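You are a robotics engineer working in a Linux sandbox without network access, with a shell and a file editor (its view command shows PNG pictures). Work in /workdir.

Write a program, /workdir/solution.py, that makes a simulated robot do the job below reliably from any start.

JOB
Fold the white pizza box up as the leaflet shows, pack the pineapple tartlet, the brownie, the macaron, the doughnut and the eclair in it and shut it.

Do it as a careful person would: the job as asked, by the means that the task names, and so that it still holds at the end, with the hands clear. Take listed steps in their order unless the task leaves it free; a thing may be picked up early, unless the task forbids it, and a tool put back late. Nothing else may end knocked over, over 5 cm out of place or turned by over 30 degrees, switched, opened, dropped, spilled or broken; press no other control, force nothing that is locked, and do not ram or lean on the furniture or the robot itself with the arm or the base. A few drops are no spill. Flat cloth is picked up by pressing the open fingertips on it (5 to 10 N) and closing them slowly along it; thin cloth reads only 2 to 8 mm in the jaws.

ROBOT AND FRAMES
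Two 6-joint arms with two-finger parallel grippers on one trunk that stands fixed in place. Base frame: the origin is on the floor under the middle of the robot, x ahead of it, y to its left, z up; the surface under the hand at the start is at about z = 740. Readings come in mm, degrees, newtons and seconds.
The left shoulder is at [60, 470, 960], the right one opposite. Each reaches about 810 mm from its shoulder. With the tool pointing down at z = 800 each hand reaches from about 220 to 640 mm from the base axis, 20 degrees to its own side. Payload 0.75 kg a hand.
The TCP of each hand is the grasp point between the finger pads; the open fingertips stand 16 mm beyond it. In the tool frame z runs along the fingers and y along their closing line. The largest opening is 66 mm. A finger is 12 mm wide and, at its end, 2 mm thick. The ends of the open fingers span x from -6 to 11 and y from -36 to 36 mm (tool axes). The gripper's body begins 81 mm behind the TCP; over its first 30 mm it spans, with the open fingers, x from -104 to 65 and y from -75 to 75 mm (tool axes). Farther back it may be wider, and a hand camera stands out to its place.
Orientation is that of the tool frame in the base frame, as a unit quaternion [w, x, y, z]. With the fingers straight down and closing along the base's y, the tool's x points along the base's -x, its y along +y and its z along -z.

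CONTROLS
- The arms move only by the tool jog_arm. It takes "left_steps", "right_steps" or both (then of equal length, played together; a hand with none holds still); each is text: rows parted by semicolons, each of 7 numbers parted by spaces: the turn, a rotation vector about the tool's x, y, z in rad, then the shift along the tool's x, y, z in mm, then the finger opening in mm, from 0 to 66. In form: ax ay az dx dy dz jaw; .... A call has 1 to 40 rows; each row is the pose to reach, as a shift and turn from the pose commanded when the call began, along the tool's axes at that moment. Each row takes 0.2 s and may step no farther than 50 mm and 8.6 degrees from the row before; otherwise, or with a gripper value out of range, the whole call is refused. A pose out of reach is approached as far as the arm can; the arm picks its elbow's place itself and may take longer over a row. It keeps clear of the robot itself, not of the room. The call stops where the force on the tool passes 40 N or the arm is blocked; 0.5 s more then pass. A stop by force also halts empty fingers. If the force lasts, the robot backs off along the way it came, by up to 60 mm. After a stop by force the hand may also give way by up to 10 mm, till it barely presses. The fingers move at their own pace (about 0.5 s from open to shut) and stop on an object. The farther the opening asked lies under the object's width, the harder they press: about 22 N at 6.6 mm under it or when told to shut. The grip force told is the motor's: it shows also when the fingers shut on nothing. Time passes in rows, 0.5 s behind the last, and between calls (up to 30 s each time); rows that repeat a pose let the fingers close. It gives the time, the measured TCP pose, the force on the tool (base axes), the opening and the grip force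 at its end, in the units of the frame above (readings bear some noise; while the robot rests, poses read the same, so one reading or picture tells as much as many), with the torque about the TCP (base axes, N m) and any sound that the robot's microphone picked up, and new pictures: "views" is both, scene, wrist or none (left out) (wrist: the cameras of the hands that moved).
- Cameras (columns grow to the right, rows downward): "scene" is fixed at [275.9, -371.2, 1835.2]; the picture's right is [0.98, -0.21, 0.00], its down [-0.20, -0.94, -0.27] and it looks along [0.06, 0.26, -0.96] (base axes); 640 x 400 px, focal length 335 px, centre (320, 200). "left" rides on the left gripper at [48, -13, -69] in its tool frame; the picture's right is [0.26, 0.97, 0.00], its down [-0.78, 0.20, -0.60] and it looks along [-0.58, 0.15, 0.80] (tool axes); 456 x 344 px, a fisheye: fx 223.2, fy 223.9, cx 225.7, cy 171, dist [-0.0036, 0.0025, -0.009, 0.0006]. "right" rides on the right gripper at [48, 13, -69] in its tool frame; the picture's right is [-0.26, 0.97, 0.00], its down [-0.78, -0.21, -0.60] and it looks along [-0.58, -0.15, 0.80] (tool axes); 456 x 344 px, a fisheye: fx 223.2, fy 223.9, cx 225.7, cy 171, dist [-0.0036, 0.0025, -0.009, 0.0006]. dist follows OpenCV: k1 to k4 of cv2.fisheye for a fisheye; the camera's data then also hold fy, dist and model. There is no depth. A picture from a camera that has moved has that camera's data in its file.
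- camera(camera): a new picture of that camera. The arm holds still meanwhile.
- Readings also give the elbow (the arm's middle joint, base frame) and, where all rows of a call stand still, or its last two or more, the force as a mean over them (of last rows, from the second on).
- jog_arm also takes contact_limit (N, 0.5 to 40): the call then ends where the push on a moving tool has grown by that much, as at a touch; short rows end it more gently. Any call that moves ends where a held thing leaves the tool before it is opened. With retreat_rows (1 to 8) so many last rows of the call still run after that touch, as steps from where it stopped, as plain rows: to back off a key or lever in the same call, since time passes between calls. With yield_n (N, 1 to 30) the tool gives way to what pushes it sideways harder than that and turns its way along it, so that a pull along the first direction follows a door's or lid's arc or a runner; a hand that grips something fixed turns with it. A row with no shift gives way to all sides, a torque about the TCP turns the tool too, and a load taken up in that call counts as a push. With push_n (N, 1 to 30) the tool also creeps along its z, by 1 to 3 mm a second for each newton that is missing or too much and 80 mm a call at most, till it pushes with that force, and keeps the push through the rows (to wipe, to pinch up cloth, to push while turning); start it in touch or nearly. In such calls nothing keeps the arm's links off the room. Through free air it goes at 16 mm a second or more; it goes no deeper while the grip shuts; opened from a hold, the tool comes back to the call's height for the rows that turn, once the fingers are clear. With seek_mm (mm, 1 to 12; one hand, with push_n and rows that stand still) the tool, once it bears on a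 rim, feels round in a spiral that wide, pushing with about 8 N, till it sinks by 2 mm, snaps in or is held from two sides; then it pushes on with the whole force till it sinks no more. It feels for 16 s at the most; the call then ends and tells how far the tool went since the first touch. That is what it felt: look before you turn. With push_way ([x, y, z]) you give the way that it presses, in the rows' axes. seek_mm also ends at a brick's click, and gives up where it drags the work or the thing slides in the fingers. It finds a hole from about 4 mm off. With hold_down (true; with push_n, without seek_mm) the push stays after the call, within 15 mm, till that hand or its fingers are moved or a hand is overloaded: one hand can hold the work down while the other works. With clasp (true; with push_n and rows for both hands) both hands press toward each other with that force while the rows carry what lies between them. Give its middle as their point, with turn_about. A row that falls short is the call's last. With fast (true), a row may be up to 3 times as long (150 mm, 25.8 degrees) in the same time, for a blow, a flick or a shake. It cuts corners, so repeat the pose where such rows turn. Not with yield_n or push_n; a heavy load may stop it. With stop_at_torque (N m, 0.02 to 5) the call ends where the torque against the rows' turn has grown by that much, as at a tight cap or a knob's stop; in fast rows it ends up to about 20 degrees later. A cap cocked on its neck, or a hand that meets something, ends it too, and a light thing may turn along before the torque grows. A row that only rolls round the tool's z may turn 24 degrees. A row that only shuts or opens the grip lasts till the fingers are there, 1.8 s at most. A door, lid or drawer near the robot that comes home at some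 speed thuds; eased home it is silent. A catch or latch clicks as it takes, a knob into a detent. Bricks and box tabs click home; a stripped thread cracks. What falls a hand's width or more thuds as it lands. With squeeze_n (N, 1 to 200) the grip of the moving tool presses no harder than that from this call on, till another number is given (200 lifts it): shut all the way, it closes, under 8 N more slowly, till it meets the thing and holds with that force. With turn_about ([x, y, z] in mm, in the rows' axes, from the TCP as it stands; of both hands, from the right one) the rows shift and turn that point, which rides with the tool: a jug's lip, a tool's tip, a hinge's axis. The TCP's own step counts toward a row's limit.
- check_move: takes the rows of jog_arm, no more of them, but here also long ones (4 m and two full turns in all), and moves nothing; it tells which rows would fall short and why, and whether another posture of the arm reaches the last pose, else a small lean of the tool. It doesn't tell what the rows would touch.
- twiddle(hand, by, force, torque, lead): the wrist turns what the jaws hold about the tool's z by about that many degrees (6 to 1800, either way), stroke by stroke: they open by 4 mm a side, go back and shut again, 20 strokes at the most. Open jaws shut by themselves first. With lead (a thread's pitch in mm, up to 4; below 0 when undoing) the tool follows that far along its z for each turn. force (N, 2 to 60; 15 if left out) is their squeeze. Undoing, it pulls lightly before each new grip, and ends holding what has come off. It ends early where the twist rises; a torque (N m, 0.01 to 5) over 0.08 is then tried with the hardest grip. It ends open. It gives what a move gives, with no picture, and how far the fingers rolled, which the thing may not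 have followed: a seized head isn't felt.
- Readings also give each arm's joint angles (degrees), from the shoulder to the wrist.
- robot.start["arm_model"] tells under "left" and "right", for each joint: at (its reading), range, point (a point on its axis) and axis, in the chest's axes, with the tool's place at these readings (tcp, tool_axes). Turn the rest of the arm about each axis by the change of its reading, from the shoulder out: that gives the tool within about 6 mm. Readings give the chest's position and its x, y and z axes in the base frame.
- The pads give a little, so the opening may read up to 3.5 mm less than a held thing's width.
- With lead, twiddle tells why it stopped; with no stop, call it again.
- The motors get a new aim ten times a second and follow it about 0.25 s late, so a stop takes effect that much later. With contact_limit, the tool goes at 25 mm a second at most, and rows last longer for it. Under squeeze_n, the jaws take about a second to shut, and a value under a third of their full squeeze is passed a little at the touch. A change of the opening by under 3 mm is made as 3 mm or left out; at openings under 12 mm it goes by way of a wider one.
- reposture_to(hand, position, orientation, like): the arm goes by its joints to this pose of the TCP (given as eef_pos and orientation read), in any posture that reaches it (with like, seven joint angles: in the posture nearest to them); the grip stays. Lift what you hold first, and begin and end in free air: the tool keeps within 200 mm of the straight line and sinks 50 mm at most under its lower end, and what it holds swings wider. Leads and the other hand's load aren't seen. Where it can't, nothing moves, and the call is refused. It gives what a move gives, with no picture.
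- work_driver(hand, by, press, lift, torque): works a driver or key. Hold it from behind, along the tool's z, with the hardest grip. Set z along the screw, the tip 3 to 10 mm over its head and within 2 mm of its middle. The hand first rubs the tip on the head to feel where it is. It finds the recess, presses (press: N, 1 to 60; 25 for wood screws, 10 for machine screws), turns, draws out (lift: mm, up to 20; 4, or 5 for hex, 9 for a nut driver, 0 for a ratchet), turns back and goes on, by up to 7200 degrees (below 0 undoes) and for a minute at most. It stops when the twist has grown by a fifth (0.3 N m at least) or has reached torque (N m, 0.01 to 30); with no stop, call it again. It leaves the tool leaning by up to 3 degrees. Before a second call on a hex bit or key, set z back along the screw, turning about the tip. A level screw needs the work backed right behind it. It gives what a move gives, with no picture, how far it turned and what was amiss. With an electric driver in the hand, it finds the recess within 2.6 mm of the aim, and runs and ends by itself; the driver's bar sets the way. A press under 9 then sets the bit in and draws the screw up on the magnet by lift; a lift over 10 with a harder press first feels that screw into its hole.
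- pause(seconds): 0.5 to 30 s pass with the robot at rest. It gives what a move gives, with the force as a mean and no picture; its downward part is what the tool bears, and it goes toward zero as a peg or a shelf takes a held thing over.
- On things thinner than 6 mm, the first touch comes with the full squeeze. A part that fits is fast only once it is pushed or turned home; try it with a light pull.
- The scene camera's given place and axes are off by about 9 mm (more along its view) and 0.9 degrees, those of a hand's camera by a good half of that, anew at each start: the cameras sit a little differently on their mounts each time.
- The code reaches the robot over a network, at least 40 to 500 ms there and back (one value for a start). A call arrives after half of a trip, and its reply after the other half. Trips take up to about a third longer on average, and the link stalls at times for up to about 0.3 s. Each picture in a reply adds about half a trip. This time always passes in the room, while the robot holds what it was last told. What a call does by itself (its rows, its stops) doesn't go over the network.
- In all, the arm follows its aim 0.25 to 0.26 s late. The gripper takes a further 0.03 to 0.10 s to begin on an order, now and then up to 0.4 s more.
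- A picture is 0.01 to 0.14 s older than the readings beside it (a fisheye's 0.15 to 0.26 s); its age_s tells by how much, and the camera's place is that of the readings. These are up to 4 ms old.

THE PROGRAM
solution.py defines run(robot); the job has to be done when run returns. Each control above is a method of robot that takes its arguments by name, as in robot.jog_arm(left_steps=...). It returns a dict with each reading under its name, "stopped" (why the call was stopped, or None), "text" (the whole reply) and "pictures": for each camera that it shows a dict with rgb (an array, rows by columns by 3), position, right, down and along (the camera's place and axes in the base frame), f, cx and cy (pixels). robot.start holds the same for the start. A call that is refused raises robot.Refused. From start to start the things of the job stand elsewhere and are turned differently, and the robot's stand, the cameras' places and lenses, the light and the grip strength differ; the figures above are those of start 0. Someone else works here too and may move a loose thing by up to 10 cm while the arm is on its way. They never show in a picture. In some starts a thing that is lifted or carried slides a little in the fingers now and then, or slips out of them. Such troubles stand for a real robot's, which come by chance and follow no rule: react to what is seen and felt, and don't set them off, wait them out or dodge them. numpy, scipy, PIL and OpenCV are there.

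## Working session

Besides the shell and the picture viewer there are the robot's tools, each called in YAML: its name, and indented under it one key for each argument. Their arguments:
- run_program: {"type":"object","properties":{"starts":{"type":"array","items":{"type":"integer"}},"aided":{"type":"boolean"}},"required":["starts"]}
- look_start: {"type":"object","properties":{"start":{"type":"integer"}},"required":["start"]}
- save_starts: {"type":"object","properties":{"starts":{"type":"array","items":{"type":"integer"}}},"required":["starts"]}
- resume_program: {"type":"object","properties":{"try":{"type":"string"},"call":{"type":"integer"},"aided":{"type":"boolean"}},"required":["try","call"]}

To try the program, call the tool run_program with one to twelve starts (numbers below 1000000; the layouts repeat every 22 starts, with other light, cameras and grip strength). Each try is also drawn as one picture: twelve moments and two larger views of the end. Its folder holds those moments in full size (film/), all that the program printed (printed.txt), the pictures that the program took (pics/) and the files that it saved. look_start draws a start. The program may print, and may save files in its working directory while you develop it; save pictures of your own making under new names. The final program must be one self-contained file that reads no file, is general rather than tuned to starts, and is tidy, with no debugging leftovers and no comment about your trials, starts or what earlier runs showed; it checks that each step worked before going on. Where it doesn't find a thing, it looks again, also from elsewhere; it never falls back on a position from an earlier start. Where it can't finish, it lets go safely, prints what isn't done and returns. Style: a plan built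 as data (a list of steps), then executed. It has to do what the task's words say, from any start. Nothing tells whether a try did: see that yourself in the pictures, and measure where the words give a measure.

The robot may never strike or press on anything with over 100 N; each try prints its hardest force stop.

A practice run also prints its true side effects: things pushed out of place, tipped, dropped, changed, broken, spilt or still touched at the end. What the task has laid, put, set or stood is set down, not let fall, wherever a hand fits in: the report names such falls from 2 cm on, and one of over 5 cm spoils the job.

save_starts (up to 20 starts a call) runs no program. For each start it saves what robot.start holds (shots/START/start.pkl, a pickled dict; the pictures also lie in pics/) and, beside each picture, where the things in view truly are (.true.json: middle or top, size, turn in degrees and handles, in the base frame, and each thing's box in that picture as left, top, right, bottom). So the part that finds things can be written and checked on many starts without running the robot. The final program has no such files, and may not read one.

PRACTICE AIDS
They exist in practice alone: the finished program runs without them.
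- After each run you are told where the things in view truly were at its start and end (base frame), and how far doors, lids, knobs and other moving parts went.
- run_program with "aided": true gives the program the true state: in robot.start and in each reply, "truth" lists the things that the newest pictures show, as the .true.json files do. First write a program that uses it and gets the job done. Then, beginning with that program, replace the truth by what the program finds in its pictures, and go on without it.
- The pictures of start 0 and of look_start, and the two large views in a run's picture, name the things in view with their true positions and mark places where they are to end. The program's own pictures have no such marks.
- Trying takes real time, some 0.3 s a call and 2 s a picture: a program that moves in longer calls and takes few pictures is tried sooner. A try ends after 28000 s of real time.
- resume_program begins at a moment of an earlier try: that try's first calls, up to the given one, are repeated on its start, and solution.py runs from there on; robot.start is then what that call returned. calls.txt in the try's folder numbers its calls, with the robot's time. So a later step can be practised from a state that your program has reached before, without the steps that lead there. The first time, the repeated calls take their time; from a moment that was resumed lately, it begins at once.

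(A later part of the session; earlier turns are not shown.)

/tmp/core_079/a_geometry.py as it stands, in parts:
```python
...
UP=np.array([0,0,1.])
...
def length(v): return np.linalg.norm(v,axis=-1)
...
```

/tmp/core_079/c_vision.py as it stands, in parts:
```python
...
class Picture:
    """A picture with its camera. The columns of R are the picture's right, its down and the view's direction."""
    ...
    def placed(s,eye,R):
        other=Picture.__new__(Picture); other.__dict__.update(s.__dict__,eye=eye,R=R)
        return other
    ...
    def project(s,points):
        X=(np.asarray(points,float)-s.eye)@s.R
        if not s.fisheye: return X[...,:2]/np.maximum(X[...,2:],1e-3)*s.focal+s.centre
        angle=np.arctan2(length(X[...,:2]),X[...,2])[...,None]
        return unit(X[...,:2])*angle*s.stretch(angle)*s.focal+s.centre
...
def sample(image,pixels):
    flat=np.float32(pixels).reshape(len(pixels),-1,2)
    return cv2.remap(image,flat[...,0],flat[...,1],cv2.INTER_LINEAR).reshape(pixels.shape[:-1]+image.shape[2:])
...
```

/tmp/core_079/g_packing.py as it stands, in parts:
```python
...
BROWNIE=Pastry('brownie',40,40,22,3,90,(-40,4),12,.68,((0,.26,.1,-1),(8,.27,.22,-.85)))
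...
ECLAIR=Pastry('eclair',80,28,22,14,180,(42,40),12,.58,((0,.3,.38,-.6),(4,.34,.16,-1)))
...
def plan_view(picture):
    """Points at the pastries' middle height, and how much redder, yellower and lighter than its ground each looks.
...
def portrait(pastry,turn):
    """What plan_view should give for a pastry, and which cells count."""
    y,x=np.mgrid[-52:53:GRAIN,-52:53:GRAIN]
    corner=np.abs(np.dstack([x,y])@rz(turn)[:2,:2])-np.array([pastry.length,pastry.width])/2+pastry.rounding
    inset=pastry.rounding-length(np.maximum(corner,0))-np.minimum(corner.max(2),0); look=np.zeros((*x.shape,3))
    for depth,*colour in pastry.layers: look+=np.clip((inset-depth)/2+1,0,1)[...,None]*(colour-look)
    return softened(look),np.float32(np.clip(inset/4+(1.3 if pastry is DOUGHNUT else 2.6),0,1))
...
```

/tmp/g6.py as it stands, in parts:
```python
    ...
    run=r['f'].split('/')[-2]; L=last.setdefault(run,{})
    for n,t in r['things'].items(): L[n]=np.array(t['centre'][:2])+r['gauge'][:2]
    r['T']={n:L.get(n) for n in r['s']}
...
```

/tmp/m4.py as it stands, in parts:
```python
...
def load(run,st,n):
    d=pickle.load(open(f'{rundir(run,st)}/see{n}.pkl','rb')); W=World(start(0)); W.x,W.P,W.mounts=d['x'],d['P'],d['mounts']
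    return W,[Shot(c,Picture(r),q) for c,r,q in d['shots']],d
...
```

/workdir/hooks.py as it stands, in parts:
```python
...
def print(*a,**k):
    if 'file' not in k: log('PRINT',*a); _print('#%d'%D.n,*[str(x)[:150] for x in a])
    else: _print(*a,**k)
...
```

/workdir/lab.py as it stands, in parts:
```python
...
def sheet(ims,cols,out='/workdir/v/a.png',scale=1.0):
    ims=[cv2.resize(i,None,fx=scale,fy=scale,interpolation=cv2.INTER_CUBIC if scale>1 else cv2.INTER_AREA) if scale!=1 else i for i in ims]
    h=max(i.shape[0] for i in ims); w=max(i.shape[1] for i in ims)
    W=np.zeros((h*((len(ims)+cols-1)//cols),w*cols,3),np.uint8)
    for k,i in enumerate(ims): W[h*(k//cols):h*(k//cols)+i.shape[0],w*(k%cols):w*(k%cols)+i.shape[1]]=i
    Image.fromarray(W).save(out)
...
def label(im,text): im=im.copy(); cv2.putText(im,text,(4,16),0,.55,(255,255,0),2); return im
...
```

```bash
cd /workdir && sed -i "s/for n,t in r\['things'\].items(): L\[n\]=np.array(t\['centre'\]\[:2\])+r\['gauge'\]\[:2\]/for n,t in r['things'].items():\n        if n in r['s']: L[n]=np.array(t['centre'][:2])+r['gauge'][:2]/" /tmp/g6.py && python /tmp/g6.py | sed 's/np.float64//g'
```

```text
pineapple tartlet 249 true pct [0.65, 0.66, 0.67, 0.73, 0.8, 0.89]
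  low true [(0.65, '078_40/gl260', ['pin']), (0.65, '083_54/gl249', ['pin']), (0.66, '066_21/gl298', ['pin']), (0.66, '078_36/gl310', ['pin']), (0.66, '078_37/gl276', ['pin']), (0.67, '066_17/gl265', ['pin'])]
  top false [(0.47, '066_1/gl227', ['bro']), (0.46, '066_0/gl317', ['bro']), (0.45, '078_37/gl276', ['bro']), (0.45, '078_25/gl272', ['bro']), (0.45, '066_20/gl282', ['bro']), (0.45, '066_20/gl223', ['bro'])]
  top false, bare [(0.33, '066_15/gl295', []), (0.32, '066_15/gl238', []), (0.31, '066_0/gl317', []), (0.3, '078_40/gl238', []), (0.3, '066_19/gl282', [])]
  true outside 77 [0.52, 0.59, 0.66, 0.78]
  false outside [(0.66, '066_9/gl297', ['ecl']), (0.65, '078_37/gl345', ['pin']), (0.65, '066_8/gl262', []), (0.63, '083_53/gl281', ['pin']), (0.63, '083_22/gl320', [])]
brownie 328 true pct [0.59, 0.63, 0.67, 0.74, 0.81, 0.95]
  low true [(0.59, '066_18/gl338', ['bro']), (0.59, '078_36/gl270', ['bro']), (0.62, '066_18/gl316', ['bro']), (0.62, '078_38/gl315', ['bro']), (0.64, '066_0/gl337', ['bro']), (0.64, '066_0/gl359', ['bro'])]
  top false [(0.79, '066_15/gl297', ['ecl']), (0.79, '066_15/gl273', ['ecl']), (0.75, '083_59/gl323', ['ecl']), (0.75, '083_22/gl379', ['ecl']), (0.74, '078_40/gl299', ['ecl']), (0.74, '078_38/gl343', ['ecl'])]
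  top false, bare [(0.58, '083_59/gl295', []), (0.58, '078_40/gl238', []), (0.58, '078_40/gl238', []), (0.58, '066_0/gl281', []), (0.57, '083_59/gl262', [])]
  true outside 43 [0.56, 0.63, 0.69, 0.93]
  false outside [(0.85, '078_35/gl376', []), (0.83, '078_40/gl262', []), (0.81, '078_37/gl297', []), (0.81, '066_17/gl287', []), (0.81, '066_16/gl268', [])]
macaron 227 true pct [0.64, 0.69, 0.76, 0.84, 0.87, 0.99]
  low true [(0.64, '066_19/gl323', ['mac']), (0.67, '083_54/gl271', ['mac']), (0.69, '066_0/gl290', ['mac']), (0.69, '066_18/gl316', ['mac']), (0.7, '083_46/gl268', ['mac']), (0.72, '066_16/gl228', ['mac'])]
  top false [(0.45, '066_20/gl282', ['bro']), (0.42, '083_56/gl319', ['bro']), (0.42, '078_34/gl319', ['bro']), (0.42, '078_28/gl306', ['bro']), (0.42, '066_9/gl330', ['bro']), (0.41, '078_39/gl323', ['bro'])]
  top false, bare [(0.25, '066_1/gl231', []), (0.22, '078_39/gl264', []), (0.22, '066_18/gl329', []), (0.22, '066_0/gl317', []), (0.21, '083_56/gl260', [])]
  true outside 157 [0.61, 0.72, 0.8, 0.96]
  false outside [(0.7, '083_53/gl294', ['mac']), (0.69, '078_32/gl288', ['mac']), (0.65, '066_18/gl287', ['mac']), (0.61, '078_33/gl255', ['mac']), (0.56, '083_54/gl260', ['mac'])]
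doughnut 202 true pct [0.31, 0.34, 0.5, 0.62, 0.73, 0.84]
  low true [(0.31, '078_37/gl282', ['dou']), (0.33, '066_0/gl341', ['dou']), (0.34, '066_19/gl327', ['dou']), (0.36, '078_37/gl343', ['dou']), (0.36, '083_57/gl304', ['dou']), (0.42, '083_59/gl299', ['dou'])]
  top false [(0.33, '078_37/gl284', []), (0.32, '078_37/gl284', []), (0.31, '078_28/gl280', []), (0.31, '066_8/gl291', []), (0.3, '083_25/gl285', []), (0.29, '083_46/gl324', ['dou'])]
  top false, bare [(0.33, '078_37/gl284', []), (0.32, '078_37/gl284', []), (0.31, '078_28/gl280', []), (0.31, '066_8/gl291', []), (0.3, '083_25/gl285', [])]
  true outside 128 [0.33, 0.49, 0.62, 0.8]
  false outside [(0.53, '066_19/gl320', ['dou']), (0.51, '066_18/gl281', []), (0.48, '066_8/gl258', []), (0.47, '078_36/gl290', []), (0.47, '078_25/gl233', [])]
eclair 251 true pct [0.6, 0.62, 0.72, 0.81, 0.88, 0.96]
  low true [(0.6, '083_55/gl262', ['ecl']), (0.61, '083_42/gl258', ['ecl']), (0.62, '066_0/gl339', ['ecl']), (0.62, '083_57/gl302', ['ecl']), (0.63, '078_35/gl367', ['ecl']), (0.65, '083_22/gl353', ['ecl'])]
  top false [(0.67, '083_26/gl348', ['ecl']), (0.67, '083_22/gl373', ['bro']), (0.67, '078_40/gl293', ['bro']), (0.67, '078_36/gl266', ['bro']), (0.66, '083_59/gl317', ['bro']), (0.66, '083_59/gl264', ['bro'])]
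  top false, bare [(0.55, '083_59/gl262', []), (0.55, '078_40/gl238', []), (0.55, '066_0/gl281', []), (0.53, '078_40/gl238', []), (0.52, '066_0/gl281', [])]
  true outside 94 [0.51, 0.67, 0.74, 0.89]
  false outside [(0.91, '066_15/gl253', []), (0.84, '078_37/gl299', []), (0.82, '083_54/gl256', []), (0.81, '066_21/gl280', ['bro']), (0.81, '066_15/gl242', ['bro'])]
```

```bash
cd /workdir && cat > /tmp/g7.py <<'E'
import sys; sys.path.insert(0,'/workdir')
from lab import *
R=pickle.load(open('/tmp/gall2.pkl','rb'))
import collections
for a,b in (('eclair','brownie'),('brownie','eclair')):
    M=[]
    for r in R:
        T=r['T'][a]
        if T is None: continue
        me=[(l,w) for l,f,t,w in r['s'][a] if length(f[:2]-T)<12]; ot=[(l,w) for l,f,t,w in r['s'][b] if length(f[:2]-T)<34]
        if not any(w for l,w in me+ot): continue
        M.append((round(max(me+[(0,0)])[0]-max(ot+[(0,0)])[0],2),[(round(l,2),int(w)) for l,w in me],[(round(l,2),int(w)) for l,w in ot],r['f'].split('runs/')[1][:-4].replace('_start','_'),r['where'][:4],int(r['eye'][2])))
    M.sort(); print(a,len(M),np.percentile([m[0] for m in M],[1,5,25,50]).tolist())
    for m in M[:14]: print('  ',m)
# first sightings
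for n in R[0]['s']:
    v=[]
    for r in R:
        if r['where'].startswith('find') and n not in r['known'] and r['T'][n] is not None:
            v+=[round(l,2) for l,f,t,w in r['s'][n] if w and length(f[:2]-r['T'][n])<12]
    print(n,sorted(v)[:12],len(v))
E
python /tmp/g7.py | sed 's/np.float64//g'; cat core/e_motion.py | head -80
```

```text
eclair 272 [-0.6945, 0.035500000000000004, 0.14, 0.25]
   (-0.79, [], [(0.79, 1)], '066_15/gl273', 'conf', 895)
   (-0.79, [], [(0.79, 1)], '066_15/gl297', 'conf', 894)
   (-0.73, [], [(0.73, 1)], '078_37/gl308', 'conf', 895)
   (-0.68, [], [(0.68, 1)], '066_15/gl262', 'conf', 894)
   (-0.58, [], [(0.58, 1)], '083_26/gl348', 'conf', 892)
   (-0.57, [], [(0.57, 1)], '083_59/gl286', 'conf', 897)
   (-0.03, [(0.6, 1)], [(0.63, 1)], '083_55/gl262', 'find', 1088)
   (-0.01, [(0.63, 1)], [(0.62, 0), (0.64, 1)], '078_35/gl367', 'conf', 899)
   (0.01, [(0.65, 1)], [(0.58, 0), (0.64, 1)], '083_22/gl353', 'conf', 892)
   (0.01, [(0.7, 1)], [(0.69, 1)], '066_1/gl296', 'conf', 905)
   (0.01, [(0.71, 1)], [(0.7, 1)], '066_6/gl244', 'find', 1085)
   (0.02, [(0.69, 1)], [(0.64, 1), (0.67, 1)], '066_0/gl321', 'conf', 857)
   (0.02, [(0.73, 1)], [(0.59, 1), (0.71, 1)], '066_18/gl344', 'conf', 902)
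   (0.03, [(0.62, 1)], [(0.58, 0), (0.59, 1)], '083_57/gl302', 'conf', 894)
brownie 338 [-0.62, 0.048500000000000015, 0.12, 0.21]
   (-0.62, [], [(0.62, 1)], '078_25/gl248', 'conf', 855)
   (-0.62, [], [(0.62, 1)], '078_25/gl262', 'conf', 855)
   (-0.62, [], [(0.62, 1)], '078_25/gl269', 'conf', 857)
   (-0.62, [], [(0.62, 1)], '078_25/gl276', 'conf', 856)
   (-0.62, [], [(0.62, 1)], '078_25/gl290', 'conf', 856)
   (-0.62, [], [(0.62, 1)], '078_25/gl297', 'conf', 856)
   (-0.02, [(0.59, 1)], [(0.61, 1)], '066_18/gl338', 'conf', 894)
   (-0.02, [(0.59, 1)], [(0.61, 1)], '078_36/gl270', 'conf', 856)
   (0.02, [(0.62, 0)], [(0.59, 1)], '078_26/gl360', 'conf', 890)
   (0.02, [(0.62, 1)], [(0.61, 1)], '078_38/gl315', 'conf', 900)
   (0.03, [(0.69, 1)], [(0.66, 1)], '083_59/gl317', 'conf', 895)
   (0.03, [(0.7, 1)], [(0.67, 1)], '083_22/gl373', 'conf', 890)
   (0.04, [(0.64, 1)], [(0.6, 1)], '066_0/gl359', 'conf', 899)
   (0.04, [(0.64, 1)], [(0.6, 1)], '083_53/gl281', 'conf', 903)
pineapple tartlet [0.68, 0.72, 0.73, 0.73, 0.73, 0.74, 0.74, 0.78, 0.79, 0.79, 0.8, 0.8] 38
brownie [0.78, 0.79, 0.82, 0.83, 0.84, 0.84, 0.84, 0.85, 0.86, 0.86, 0.86, 0.86] 45
macaron [0.86, 0.9, 0.91, 0.93, 0.93, 0.93, 0.93, 0.94, 0.94, 0.94, 0.94, 0.94] 38
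doughnut [0.31, 0.44, 0.46, 0.53, 0.57, 0.57, 0.59, 0.59, 0.59, 0.6, 0.61, 0.62] 41
eclair [0.6, 0.61, 0.69, 0.71, 0.73, 0.73, 0.75, 0.75, 0.75, 0.75, 0.79, 0.8] 38
'## Moving the arms'
ROW_TIME,MOST_ROWS=.2,40
WIDEST=SHUT=66.
class Way:
    """A waypoint: at is the place of one fingertip (finger 1 or -1) or of the point between both (0).

    The hand exerts force there. The jaws are expected to stand at jaw, and are told to close further by pinch. rest
    counts rows of standing still. A free waypoint is reached by the joints, any other along a straight line.
    """
    def __init__(s,at,R,jaw=0.,finger=0,force=(0,0,0),pinch=0,speed=120.,rest=0,free=False):
        s.at,s.R,s.force=np.array(at,float),R,np.array(force,float)
        s.jaw,s.finger,s.pinch=jaw,finger,pinch
        s.speed,s.rest,s.free=speed,rest,free
    def but(s,**changes): return Way(**{**vars(s),'rest':0,'free':False,**changes})
    def plus(s,shift,**changes): return s.but(at=s.at+shift,**changes)
    def up(s,mm,**changes): return s.plus(UP*mm,**changes)
    def back(s,mm,**changes): return s.plus(-s.R[:,2]*mm,**changes)
    @property
    def tip(s):
        """From the TCP to the fingertip."""
        return s.R@[3.,s.finger*(s.jaw/2+.5),15.6]
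    @property
    def tcp(s): return s.at-s.tip
def blend(a,b,part):
    at,jaw,finger,force=(p+(q-p)*part for p,q in zip((a.at,a.jaw,a.finger,a.force),(b.at,b.jaw,b.finger,b.force)))
    return Way(at,a.R@rotmat(rotvec(a.R.T@b.R)*part),jaw,finger,force,b.pinch)
Row=namedtuple('Row','way goal aim')
class Arm:
    """One arm. A row's goal is the joint readings wanted; its aim lies so far beyond that the force results."""
    def __init__(s,rig,side):
        s.rig,s.side,s.world=rig,side,rig.world; s.read(rig.reply)
        s.command,s.trend,s.holding=s.q,np.zeros(6),None; s.slack,s.unsure=False,True
        s.row=Row(s.way_at(s.q,s.width,0),s.q,s.q)
    def read(s,reply): s.q,s.width=joint_readings(s.side,reply),reply[s.side+'_width']
    def way_at(s,q,jaw,finger,**more):
        way=Way(*s.world.tool(s.side,q),jaw,finger,**more)
        return way.plus(way.tip)
    @property
    def way(s):
        """The waypoint at which the hand was last told to be."""
        last=s.row.way
        return s.way_at(s.row.goal,last.jaw,last.finger,force=last.force,pinch=last.pinch)
    @property
    def here(s):
        """Where the hand is."""
        return s.way_at(s.q,s.width,s.row.way.finger)
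    def halt(s):
        s.row=Row(s.row.way.but(jaw=s.width,force=(0,0,0)),s.q,s.q); s.slack,s.holding=False,None
    def joints(s,way):
        """The joint readings for a waypoint, or None if it is out of reach."""
        q=s.world.readings(s.side,way.tcp,way.R)
        return q if q is not None and ((q>JOINT_RANGES[:,0])&(q<JOINT_RANGES[:,1])).all() else None
    def eased(s,way):
        """The waypoint, leaned about its fingertip as little as the arm's reach demands."""
        axis=np.cross(unit((way.at-SHOULDER[s.side])*[1,1,0]),UP)
        for lean in np.radians(np.arange(0,55,.5)):
            leaned=way.but(R=rotmat(axis*lean)@way.R,rest=way.rest,free=way.free); q=s.world.readings(s.side,leaned.tcp,leaned.R)
            if q is not None and q[2]>JOINT_RANGES[2,0]+2 and q[1]<JOINT_RANGES[1,1]-1: return leaned
        return way
    def leg(s,start,end,count):
        """So many rows from the row start to the waypoint end."""
        rows,last=[],s.joints(end)
        for part in np.arange(1,count+1)/count:
            way=blend(start.way,end,part)
            q=None if last is None else start.goal+(last-start.goal)*part if end.free else s.joints(way)
            if q is None: raise Trouble(f'the {s.side} hand cannot reach {end.at.round()}')
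            wrench=np.r_[way.force,np.cross(way.tip,way.force)]/1000
            rows.append(Row(way,q,q+jacobian(s.side,q).T@wrench/JOINT_STIFFNESS))
        return rows
    def rows_needed(s,start,end):
        a=start.way
        count=max(length(end.at-a.at)/end.speed/ROW_TIME,length(end.force-a.force)/2,abs(end.jaw-a.jaw)/25,1)
        while True:
            count=int(np.ceil(count)); poses=[forward(s.side,row.goal) for row in [start]+s.leg(start,end,count)]
            stride=max(max(length(p-q)/26,turn_between(A,B)/6.6) for (p,A),(q,B) in zip(poses,poses[1:]))
            if stride<=1: return count
            count*=stride
    def text(s,rows):
        """The rows as jog_arm takes them, with the joints' sag and friction made up for."""
        origin,axes=tcp,R=forward(s.side,s.command); lines=[]
```

```bash
cd /workdir && cat > /tmp/g8.py <<'E'
import sys; sys.path.insert(0,'/workdir')
from lab import *
R=pickle.load(open('/tmp/gall2.pkl','rb')); out=[]
for r in R:
    want=[]
    for n in ('brownie','eclair'):
        T=r['T'][n]
        if T is None: continue
        C=[T] if n in r['things'] else [T]+([r['known'][n][0][:2]] if n in r['known'] and not ('46' in r['f'].split('/')[-2] and n=='eclair') else [])
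        me=[(l,f,t,w) for l,f,t,w in r['s'][n] if any(length(f[:2]-c)<12 for c in C) and l>.45]
        if me:
            f=max(me,key=lambda m:m[0])[1]
            if any(w and length(g[:2]-f[:2])<34 for m in ('brownie','eclair') for l,g,t,w in r['s'][m] if l>.45): want.append((n,f))
    if not want: continue
    d=pickle.load(open(r['f'],'rb')); p=Picture(d['raw']).placed(d['eye'],d['R']); pts,col,whole=plan_view(p)
    rgb=np.uint8(sample(np.float32(p.rgb),p.project(pts)))
    for n,f in want:
        i,j=np.unravel_index(length((pts-f)[...,:2]).argmin(),whole.shape); K=45
        pad=lambda a:np.pad(a,[(K,K),(K,K)]+[(0,0)]*(a.ndim-2))[i:i+2*K+1,j:j+2*K+1]
        out.append(dict(n=n,tag=r['f'].split('runs/')[1][:-4].replace('_start','_'),col=pad(col),rgb=pad(rgb),whole=pad(whole),eye=p.eye-f))
pickle.dump(out,open('/tmp/patches.pkl','wb')); print(len(out))
E
time python /tmp/g8.py
cat > /tmp/g9.py <<'E'
import sys; sys.path.insert(0,'/workdir')
from lab import *
P=pickle.load(open('/tmp/patches.pkl','rb'))
T={pa:[portrait(pa,t) for t in np.arange(0,pa.symmetry,7.5)] for pa in (BROWNIE,ECLAIR)}
y,x=np.mgrid[-45:46,-45:46]; near=np.hypot(x,y)<=15
for p in P:
    for pa,ts in T.items():
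        best=(-9,0); 
        for look,counts in ts:
            ov=sum(cv2.filter2D(p['col'][...,k],-1,look[...,k]*counts) for k in range(3)); E=(np.square(look).sum(2)*counts).sum()
            sc=((2*ov-cv2.filter2D(np.square(p['col']).sum(2),-1,counts))/E)[near]; ex=(2*ov-E)[near]
            best=max(best,(sc.max(),ex[sc.argmax()],ex[sc.argmax()]/E))
        p[pa.name]=best
pickle.dump(P,open('/tmp/patches2.pkl','wb'))
for a,b in (('eclair','brownie'),('brownie','eclair')):
    Q=[p for p in P if p['n']==a]
    for k in range(3): 
        m=np.array([p[a][k]-p[b][k] for p in Q]); print(a,k,np.round(np.percentile(m,[0,1,2,5,25,50]),2).tolist(),'own',np.round(np.percentile([p[a][k] for p in Q],[0,1,5,50]),2).tolist(),'other',np.round(np.percentile([p[b][k] for p in Q],[50,95,99,100]),2).tolist())
ims=[]
for a,b in (('eclair','brownie'),('brownie','eclair')):
    for p in sorted([p for p in P if p['n']==a],key=lambda p:p[a][0]-p[b][0])[:12]:
        ims+=[label(cv2.resize(p['rgb'],(182,182)),'%.2f %.2f'%(p[a][0],p[b][0])),label(cv2.resize(np.uint8(np.clip(p['col']*[100,100,90]+128,0,255)),(182,182)),p['tag'])]
sheet(ims,8)
E
time python /tmp/g9.py
```

```text
597
eclair 0 [-0.03, 0.01, 0.02, 0.05, 0.15, 0.26] own [0.6, 0.62, 0.7, 0.87] other [0.63, 0.71, 0.74, 0.75]
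eclair 1 [-117.88, -34.46, 9.13, 45.79, 178.16, 328.77] own [-111.58, 15.33, 107.92, 720.54] other [354.03, 597.53, 830.12, 832.89]
eclair 2 [-0.33, -0.25, -0.22, -0.14, 0.04, 0.13] own [-0.11, 0.02, 0.11, 0.73] other [0.58, 0.97, 1.34, 1.35]
brownie 0 [-0.02, 0.03, 0.04, 0.06, 0.12, 0.22] own [0.59, 0.63, 0.67, 0.81] other [0.6, 0.65, 0.66, 0.67]
brownie 1 [-246.96, -158.77, -94.71, -77.49, 102.77, 276.35] own [137.34, 197.65, 300.41, 544.44] other [335.99, 694.42, 780.0, 886.87]
brownie 2 [0.07, 0.19, 0.23, 0.26, 0.43, 0.6] own [0.22, 0.32, 0.48, 0.88] other [0.34, 0.71, 0.79, 0.9]
real	0m15.175s
user	0m13.739s
sys	0m1.347s

real	1m14.092s
user	1m13.964s
sys	0m0.088s
```

View /workdir/v/a.png

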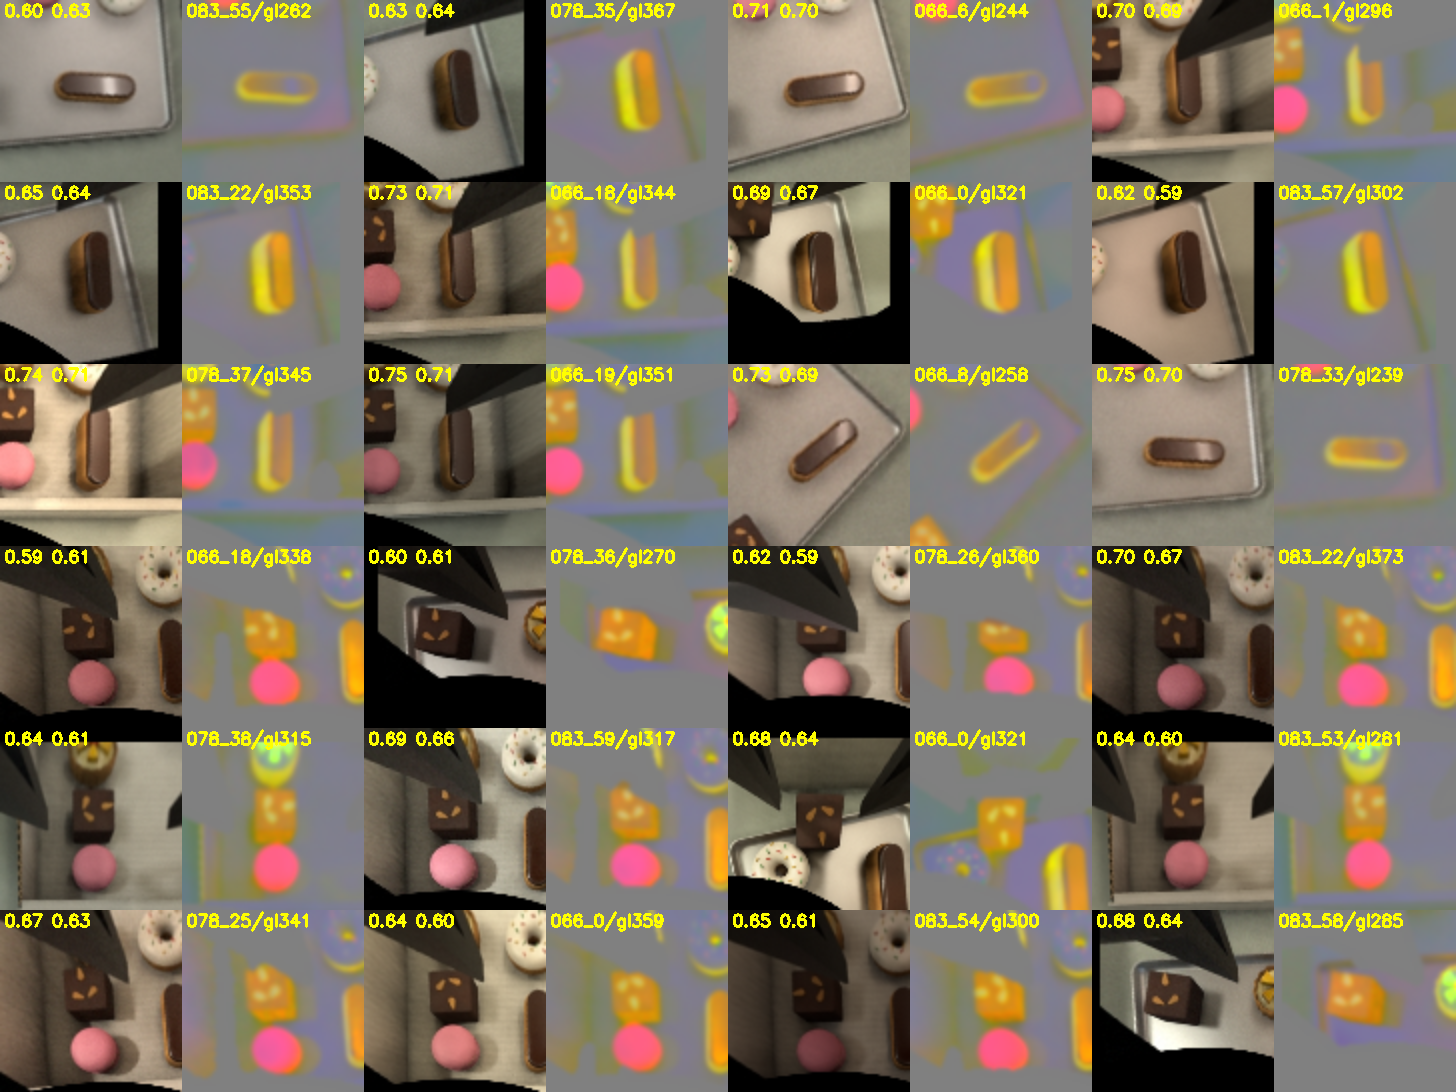

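```bash
cd /workdir && sed -n 80,193p core/e_motion.py; cat > /tmp/g10.py <<'E'
import sys; sys.path.insert(0,'/workdir')
from lab import *
R=pickle.load(open('/tmp/gall2.pkl','rb')); import collections
rows=collections.defaultdict(list)
for r in R:
    if r['where'].startswith('conf') and '083' in r['f'] and r['eye'][2]>875:
        d=pickle.load(open(r['f'],'rb')); p=Picture(d['raw']).placed(d['eye'],d['R'])
        px={n:p.project(v[0]+12*UP) for n,v in r['known'].items()}; n=min(px,key=lambda n:length(px[n]-[215,65])); rows[r['f'].split('/')[-2]].append(px[n])
for k,v in rows.items(): v=np.array(v); print(k,np.percentile(v,[0,50,100],axis=0).T.round().tolist())
E
python /tmp/g10.py
```

```text
        origin,axes=tcp,R=forward(s.side,s.command); lines=[]
        for row in rows:
            step=row.aim-s.row.aim; s.trend,s.row=np.where(np.abs(step)>.02,np.sign(step),s.trend),row
            sag,trail=joint_play(s.side,row.goal); wanted=row.aim-sag+trail*s.trend; far,turned=forward(s.side,wanted)
            s.command=s.command+(wanted-s.command)/max(length(far-tcp)/48,turn_between(R,turned)/8.3,1)
            tcp,R=forward(s.side,s.command); jaw=np.clip(row.way.jaw-row.way.pinch,0,WIDEST)
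            lines.append(' '.join(f'{x:.5f}' for x in (*rotvec(axes.T@R),*(tcp-origin)@axes,jaw)))
        return '; '.join(lines)
    def sync(s):
        """Makes the commanded pose a known one."""
        command=s.q-joint_play(s.side,s.q)[0]; tcp,R=forward(s.side,command); x,y,z,w=Rotation.from_matrix(R).as_quat().tolist()
        s.halt(); s.rig.take(s.rig.robot.reposture_to(hand=s.side,position=tcp.tolist(),orientation=[w,x,y,z])); s.command,s.unsure=command,False
    def go(s,*ways,**options): return s.rig.move({s.side:ways},**options)
    def clearance(s,way,solids,most):
        return gap(finger_solids(way)+palm_solids(way),solids,most)
    def route(s,goal):
        """Waypoints up, across and down to the goal, clear of the box on the way across."""
        start,goal=s.way.but(force=(0,0,0),pinch=0),s.eased(goal); box=box_solids(s.world.pose,s.world.angles)
        for height in TABLE+np.array([72,100,130,165,200,240,280]):
            first,last=(s.eased(w.up(max(0,height-min(w.tcp[2]+w.but(finger=k).tip[2] for k in (-1,1))))) for w in (start,goal))
            last=last.but(force=(0,0,0),speed=160.,free=True); rows=s.leg(Row(first,s.joints(first) if s.joints(first) is not None else s.q,None),last,9)
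            if all(s.clearance(s.way_at(row.goal,row.way.jaw,0),box,12)>=12 for row in rows): break
        return [first,last,goal.but(rest=goal.rest)]
    def travel(s,goal):
        """Goes to a waypoint in free air, and makes sure of the commanded pose there if a stop has blurred it."""
        s.go(*s.route(goal))
        if s.unsure: s.sync(); s.go(goal.up(8),goal)
FOLDING_PLACE,PACKING_PLACE=np.array([412.,-88,0]),np.array([415.,12,0])
LOOKOUTS={'left':((-20,215,135),aimed(-90,5)),'right':((0,-280,135),aimed(90,5))}
Hold=namedtuple('Hold','side at R force jaw flattens',defaults=(0.,()))
class Rig:
    """The robot with what it knows. place is where the box is being worked on; slips counts them for each flap."""
    def __init__(s,robot):
        s.robot,s.reply,s.world=robot,robot.start,World(robot.start); s.place=FOLDING_PLACE
        s.clicks,s.slips,s.stock=0,Counter(),Stock(s)
        s.arms={side:Arm(s,side) for side in HANDS}; s.left,s.right=s.arms.values()
    def take(s,reply):
        s.reply=reply; s.clicks+=sum(line.count('click') for line in reply['text'].splitlines() if 'heard' in line)
        for arm in s.arms.values(): arm.read(reply)
    @property
    def axes(s): return rz(s.world.pose[2])
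    def at(s,u,v,z,pose=None):
        """A point of the box's frame in the base frame."""
        x,y,turn=s.world.pose if pose is None else pose
        return rz(turn)@[u,v,z]+[x,y,TABLE]
    def local(s,point): return (point-s.at(0,0,0))@s.axes
    def way(s,at,R,*more,**named):
        """A waypoint given in the box's frame."""
        return Way(s.at(*at),s.axes@R,*more,**named)
    def rows(s,paths):
        """The rows of the hands for their waypoints, which they reach together."""
        rows={side:[s.arms[side].row._replace(way=s.arms[side].way)] for side in paths}
        for ways in zip(*paths.values()):
            ends={side:s.arms[side].eased(way) for side,way in zip(paths,ways)}
            count=max(s.arms[side].rows_needed(rows[side][-1],end) for side,end in ends.items())
            for side,end in ends.items():
                rows[side]+=s.arms[side].leg(rows[side][-1],end,count); rows[side]+=rows[side][-1:]*max(way.rest for way in ways)
        return {side:them[1:] for side,them in rows.items()}
    def move(s,paths,slips=6,**options):
        """Moves the hands along their waypoints, going on so many times when card slips off a finger."""
        rows=s.rows(paths); total,done=max(map(len,rows.values())),0
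        while done<total:
            for side,arm in s.arms.items():
                if arm.slack: rows.setdefault(side,[arm.row]*total)
                arm.slack=False
            steps={side+'_steps':s.arms[side].text(them[done:done+MOST_ROWS]) for side,them in rows.items()}
            s.take(s.robot.jog_arm(views='none',**steps,**options)); stopped=s.reply['stopped']
            if not stopped and 'out of reach' not in s.reply['text']:
                done+=MOST_ROWS
                continue
            for side,arm in s.arms.items():
                if stopped or side in rows: arm.command=arm.q-.45*joint_play(side,arm.q)[0]; arm.slack=arm.unsure=True
            if not (slips and stopped and 'left the tool' in stopped):
                for side in paths: s.arms[side].halt()
                raise Stopped(stopped or 'a row fell short')
            slips-=1; done+=int(re.search(r'row (\d+)',stopped)[1])-1
    def shot(s,camera):
        picture=Picture(s.robot.camera(camera=camera)['pictures'][camera])
        return Shot(camera,picture,s.arms[camera].q if camera in HANDS else None)
    def look(s,*cameras,otherwise=()):
        """Looks how the box stands, and makes sure that it has not been moved."""
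        before=s.world.pose.copy(); s.world.loosen(2,.6); s.world.otherwise=[*s.world.otherwise,*otherwise]
        if not s.world.find([s.shot(camera) for camera in cameras]): raise Trouble('the box is not to be seen')
        if length(s.world.pose[:2]-before[:2])>20 or abs(s.world.pose[2]-before[2])>8: raise Trouble('the box has moved')
    def release(s,arm):
        """Ends a hold, or any other force of the hand."""
        if arm.holding: s.world.expect(7,**dict.fromkeys(arm.holding.flattens,4))
        arm.holding=None
        if arm.way.force.any(): arm.go(arm.way.but(force=(0,0,0)))
    def park(s,*arms):
        """Takes the hands to their lookouts, high enough to be clear of the box."""
        for arm in arms:
            at,R=LOOKOUTS[arm.side]; way=Way(s.at(*at,s.place),R,WIDEST); box=box_solids(s.world.pose,s.world.angles)
            while arm.clearance(way,box,20)<20: way=way.up(20)
            s.release(arm)
            if length(arm.way.at-way.at)>5: arm.travel(way)
    def hold(s,hold):
        """Presses the box down with one hand, the other being out of the way. That may flatten creases for the time."""
        arm=s.arms[hold.side]
        if arm.holding is not hold:
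            s.park(s.left if arm is s.right else s.right); s.release(arm)
            arm.travel(s.way(hold.at,hold.R,WIDEST).up(70)); s.look(*HANDS); spot=s.way(hold.at,hold.R,hold.jaw)
            s.world.expect(9,**dict.fromkeys(hold.flattens,8))
            arm.go(spot.up(70),spot.up(20 if hold.flattens else 8),spot.but(speed=40),spot.but(force=-UP*hold.force)); arm.holding=hold
            s.world.expect(1,**dict.fromkeys(hold.flattens,0))
    def survey(s):
        """Finds the box anew from both lookouts and the scene camera."""
        s.park(s.left,s.right); s.world.loosen(6,2)
        return s.world.find([s.shot(camera) for camera in (*HANDS,'scene')])
    def let_go(s):
        """Backs both hands out of wherever they are."""
        for arm in s.arms.values():
            s.release(arm); way=arm.here.but(jaw=min(WIDEST,arm.width+min(14,arm.way.pinch)))
            arm.go(way.but(rest=2),way.back(55),squeeze_n=200)
083_start22 [[226.0, 229.0, 231.0], [73.0, 79.0, 81.0]]
083_start25 [[233.0, 235.0, 237.0], [82.0, 88.0, 90.0]]
083_start26 [[234.0, 238.0, 239.0], [58.0, 63.0, 66.0]]
083_start42 [[215.0, 218.0, 222.0], [68.0, 74.0, 79.0]]
083_start46 [[215.0, 217.0, 220.0], [56.0, 64.0, 65.0]]
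083_start53 [[233.0, 236.0, 238.0], [77.0, 80.0, 83.0]]
083_start54 [[223.0, 225.0, 229.0], [67.0, 75.0, 77.0]]
083_start55 [[235.0, 238.0, 239.0], [68.0, 74.0, 76.0]]
083_start56 [[235.0, 239.0, 241.0], [73.0, 78.0, 80.0]]
083_start57 [[222.0, 225.0, 227.0], [72.0, 81.0, 84.0]]
083_start58 [[226.0, 228.0, 229.0], [73.0, 77.0, 81.0]]
083_start59 [[221.0, 224.0, 227.0], [70.0, 76.0, 80.0]]
```

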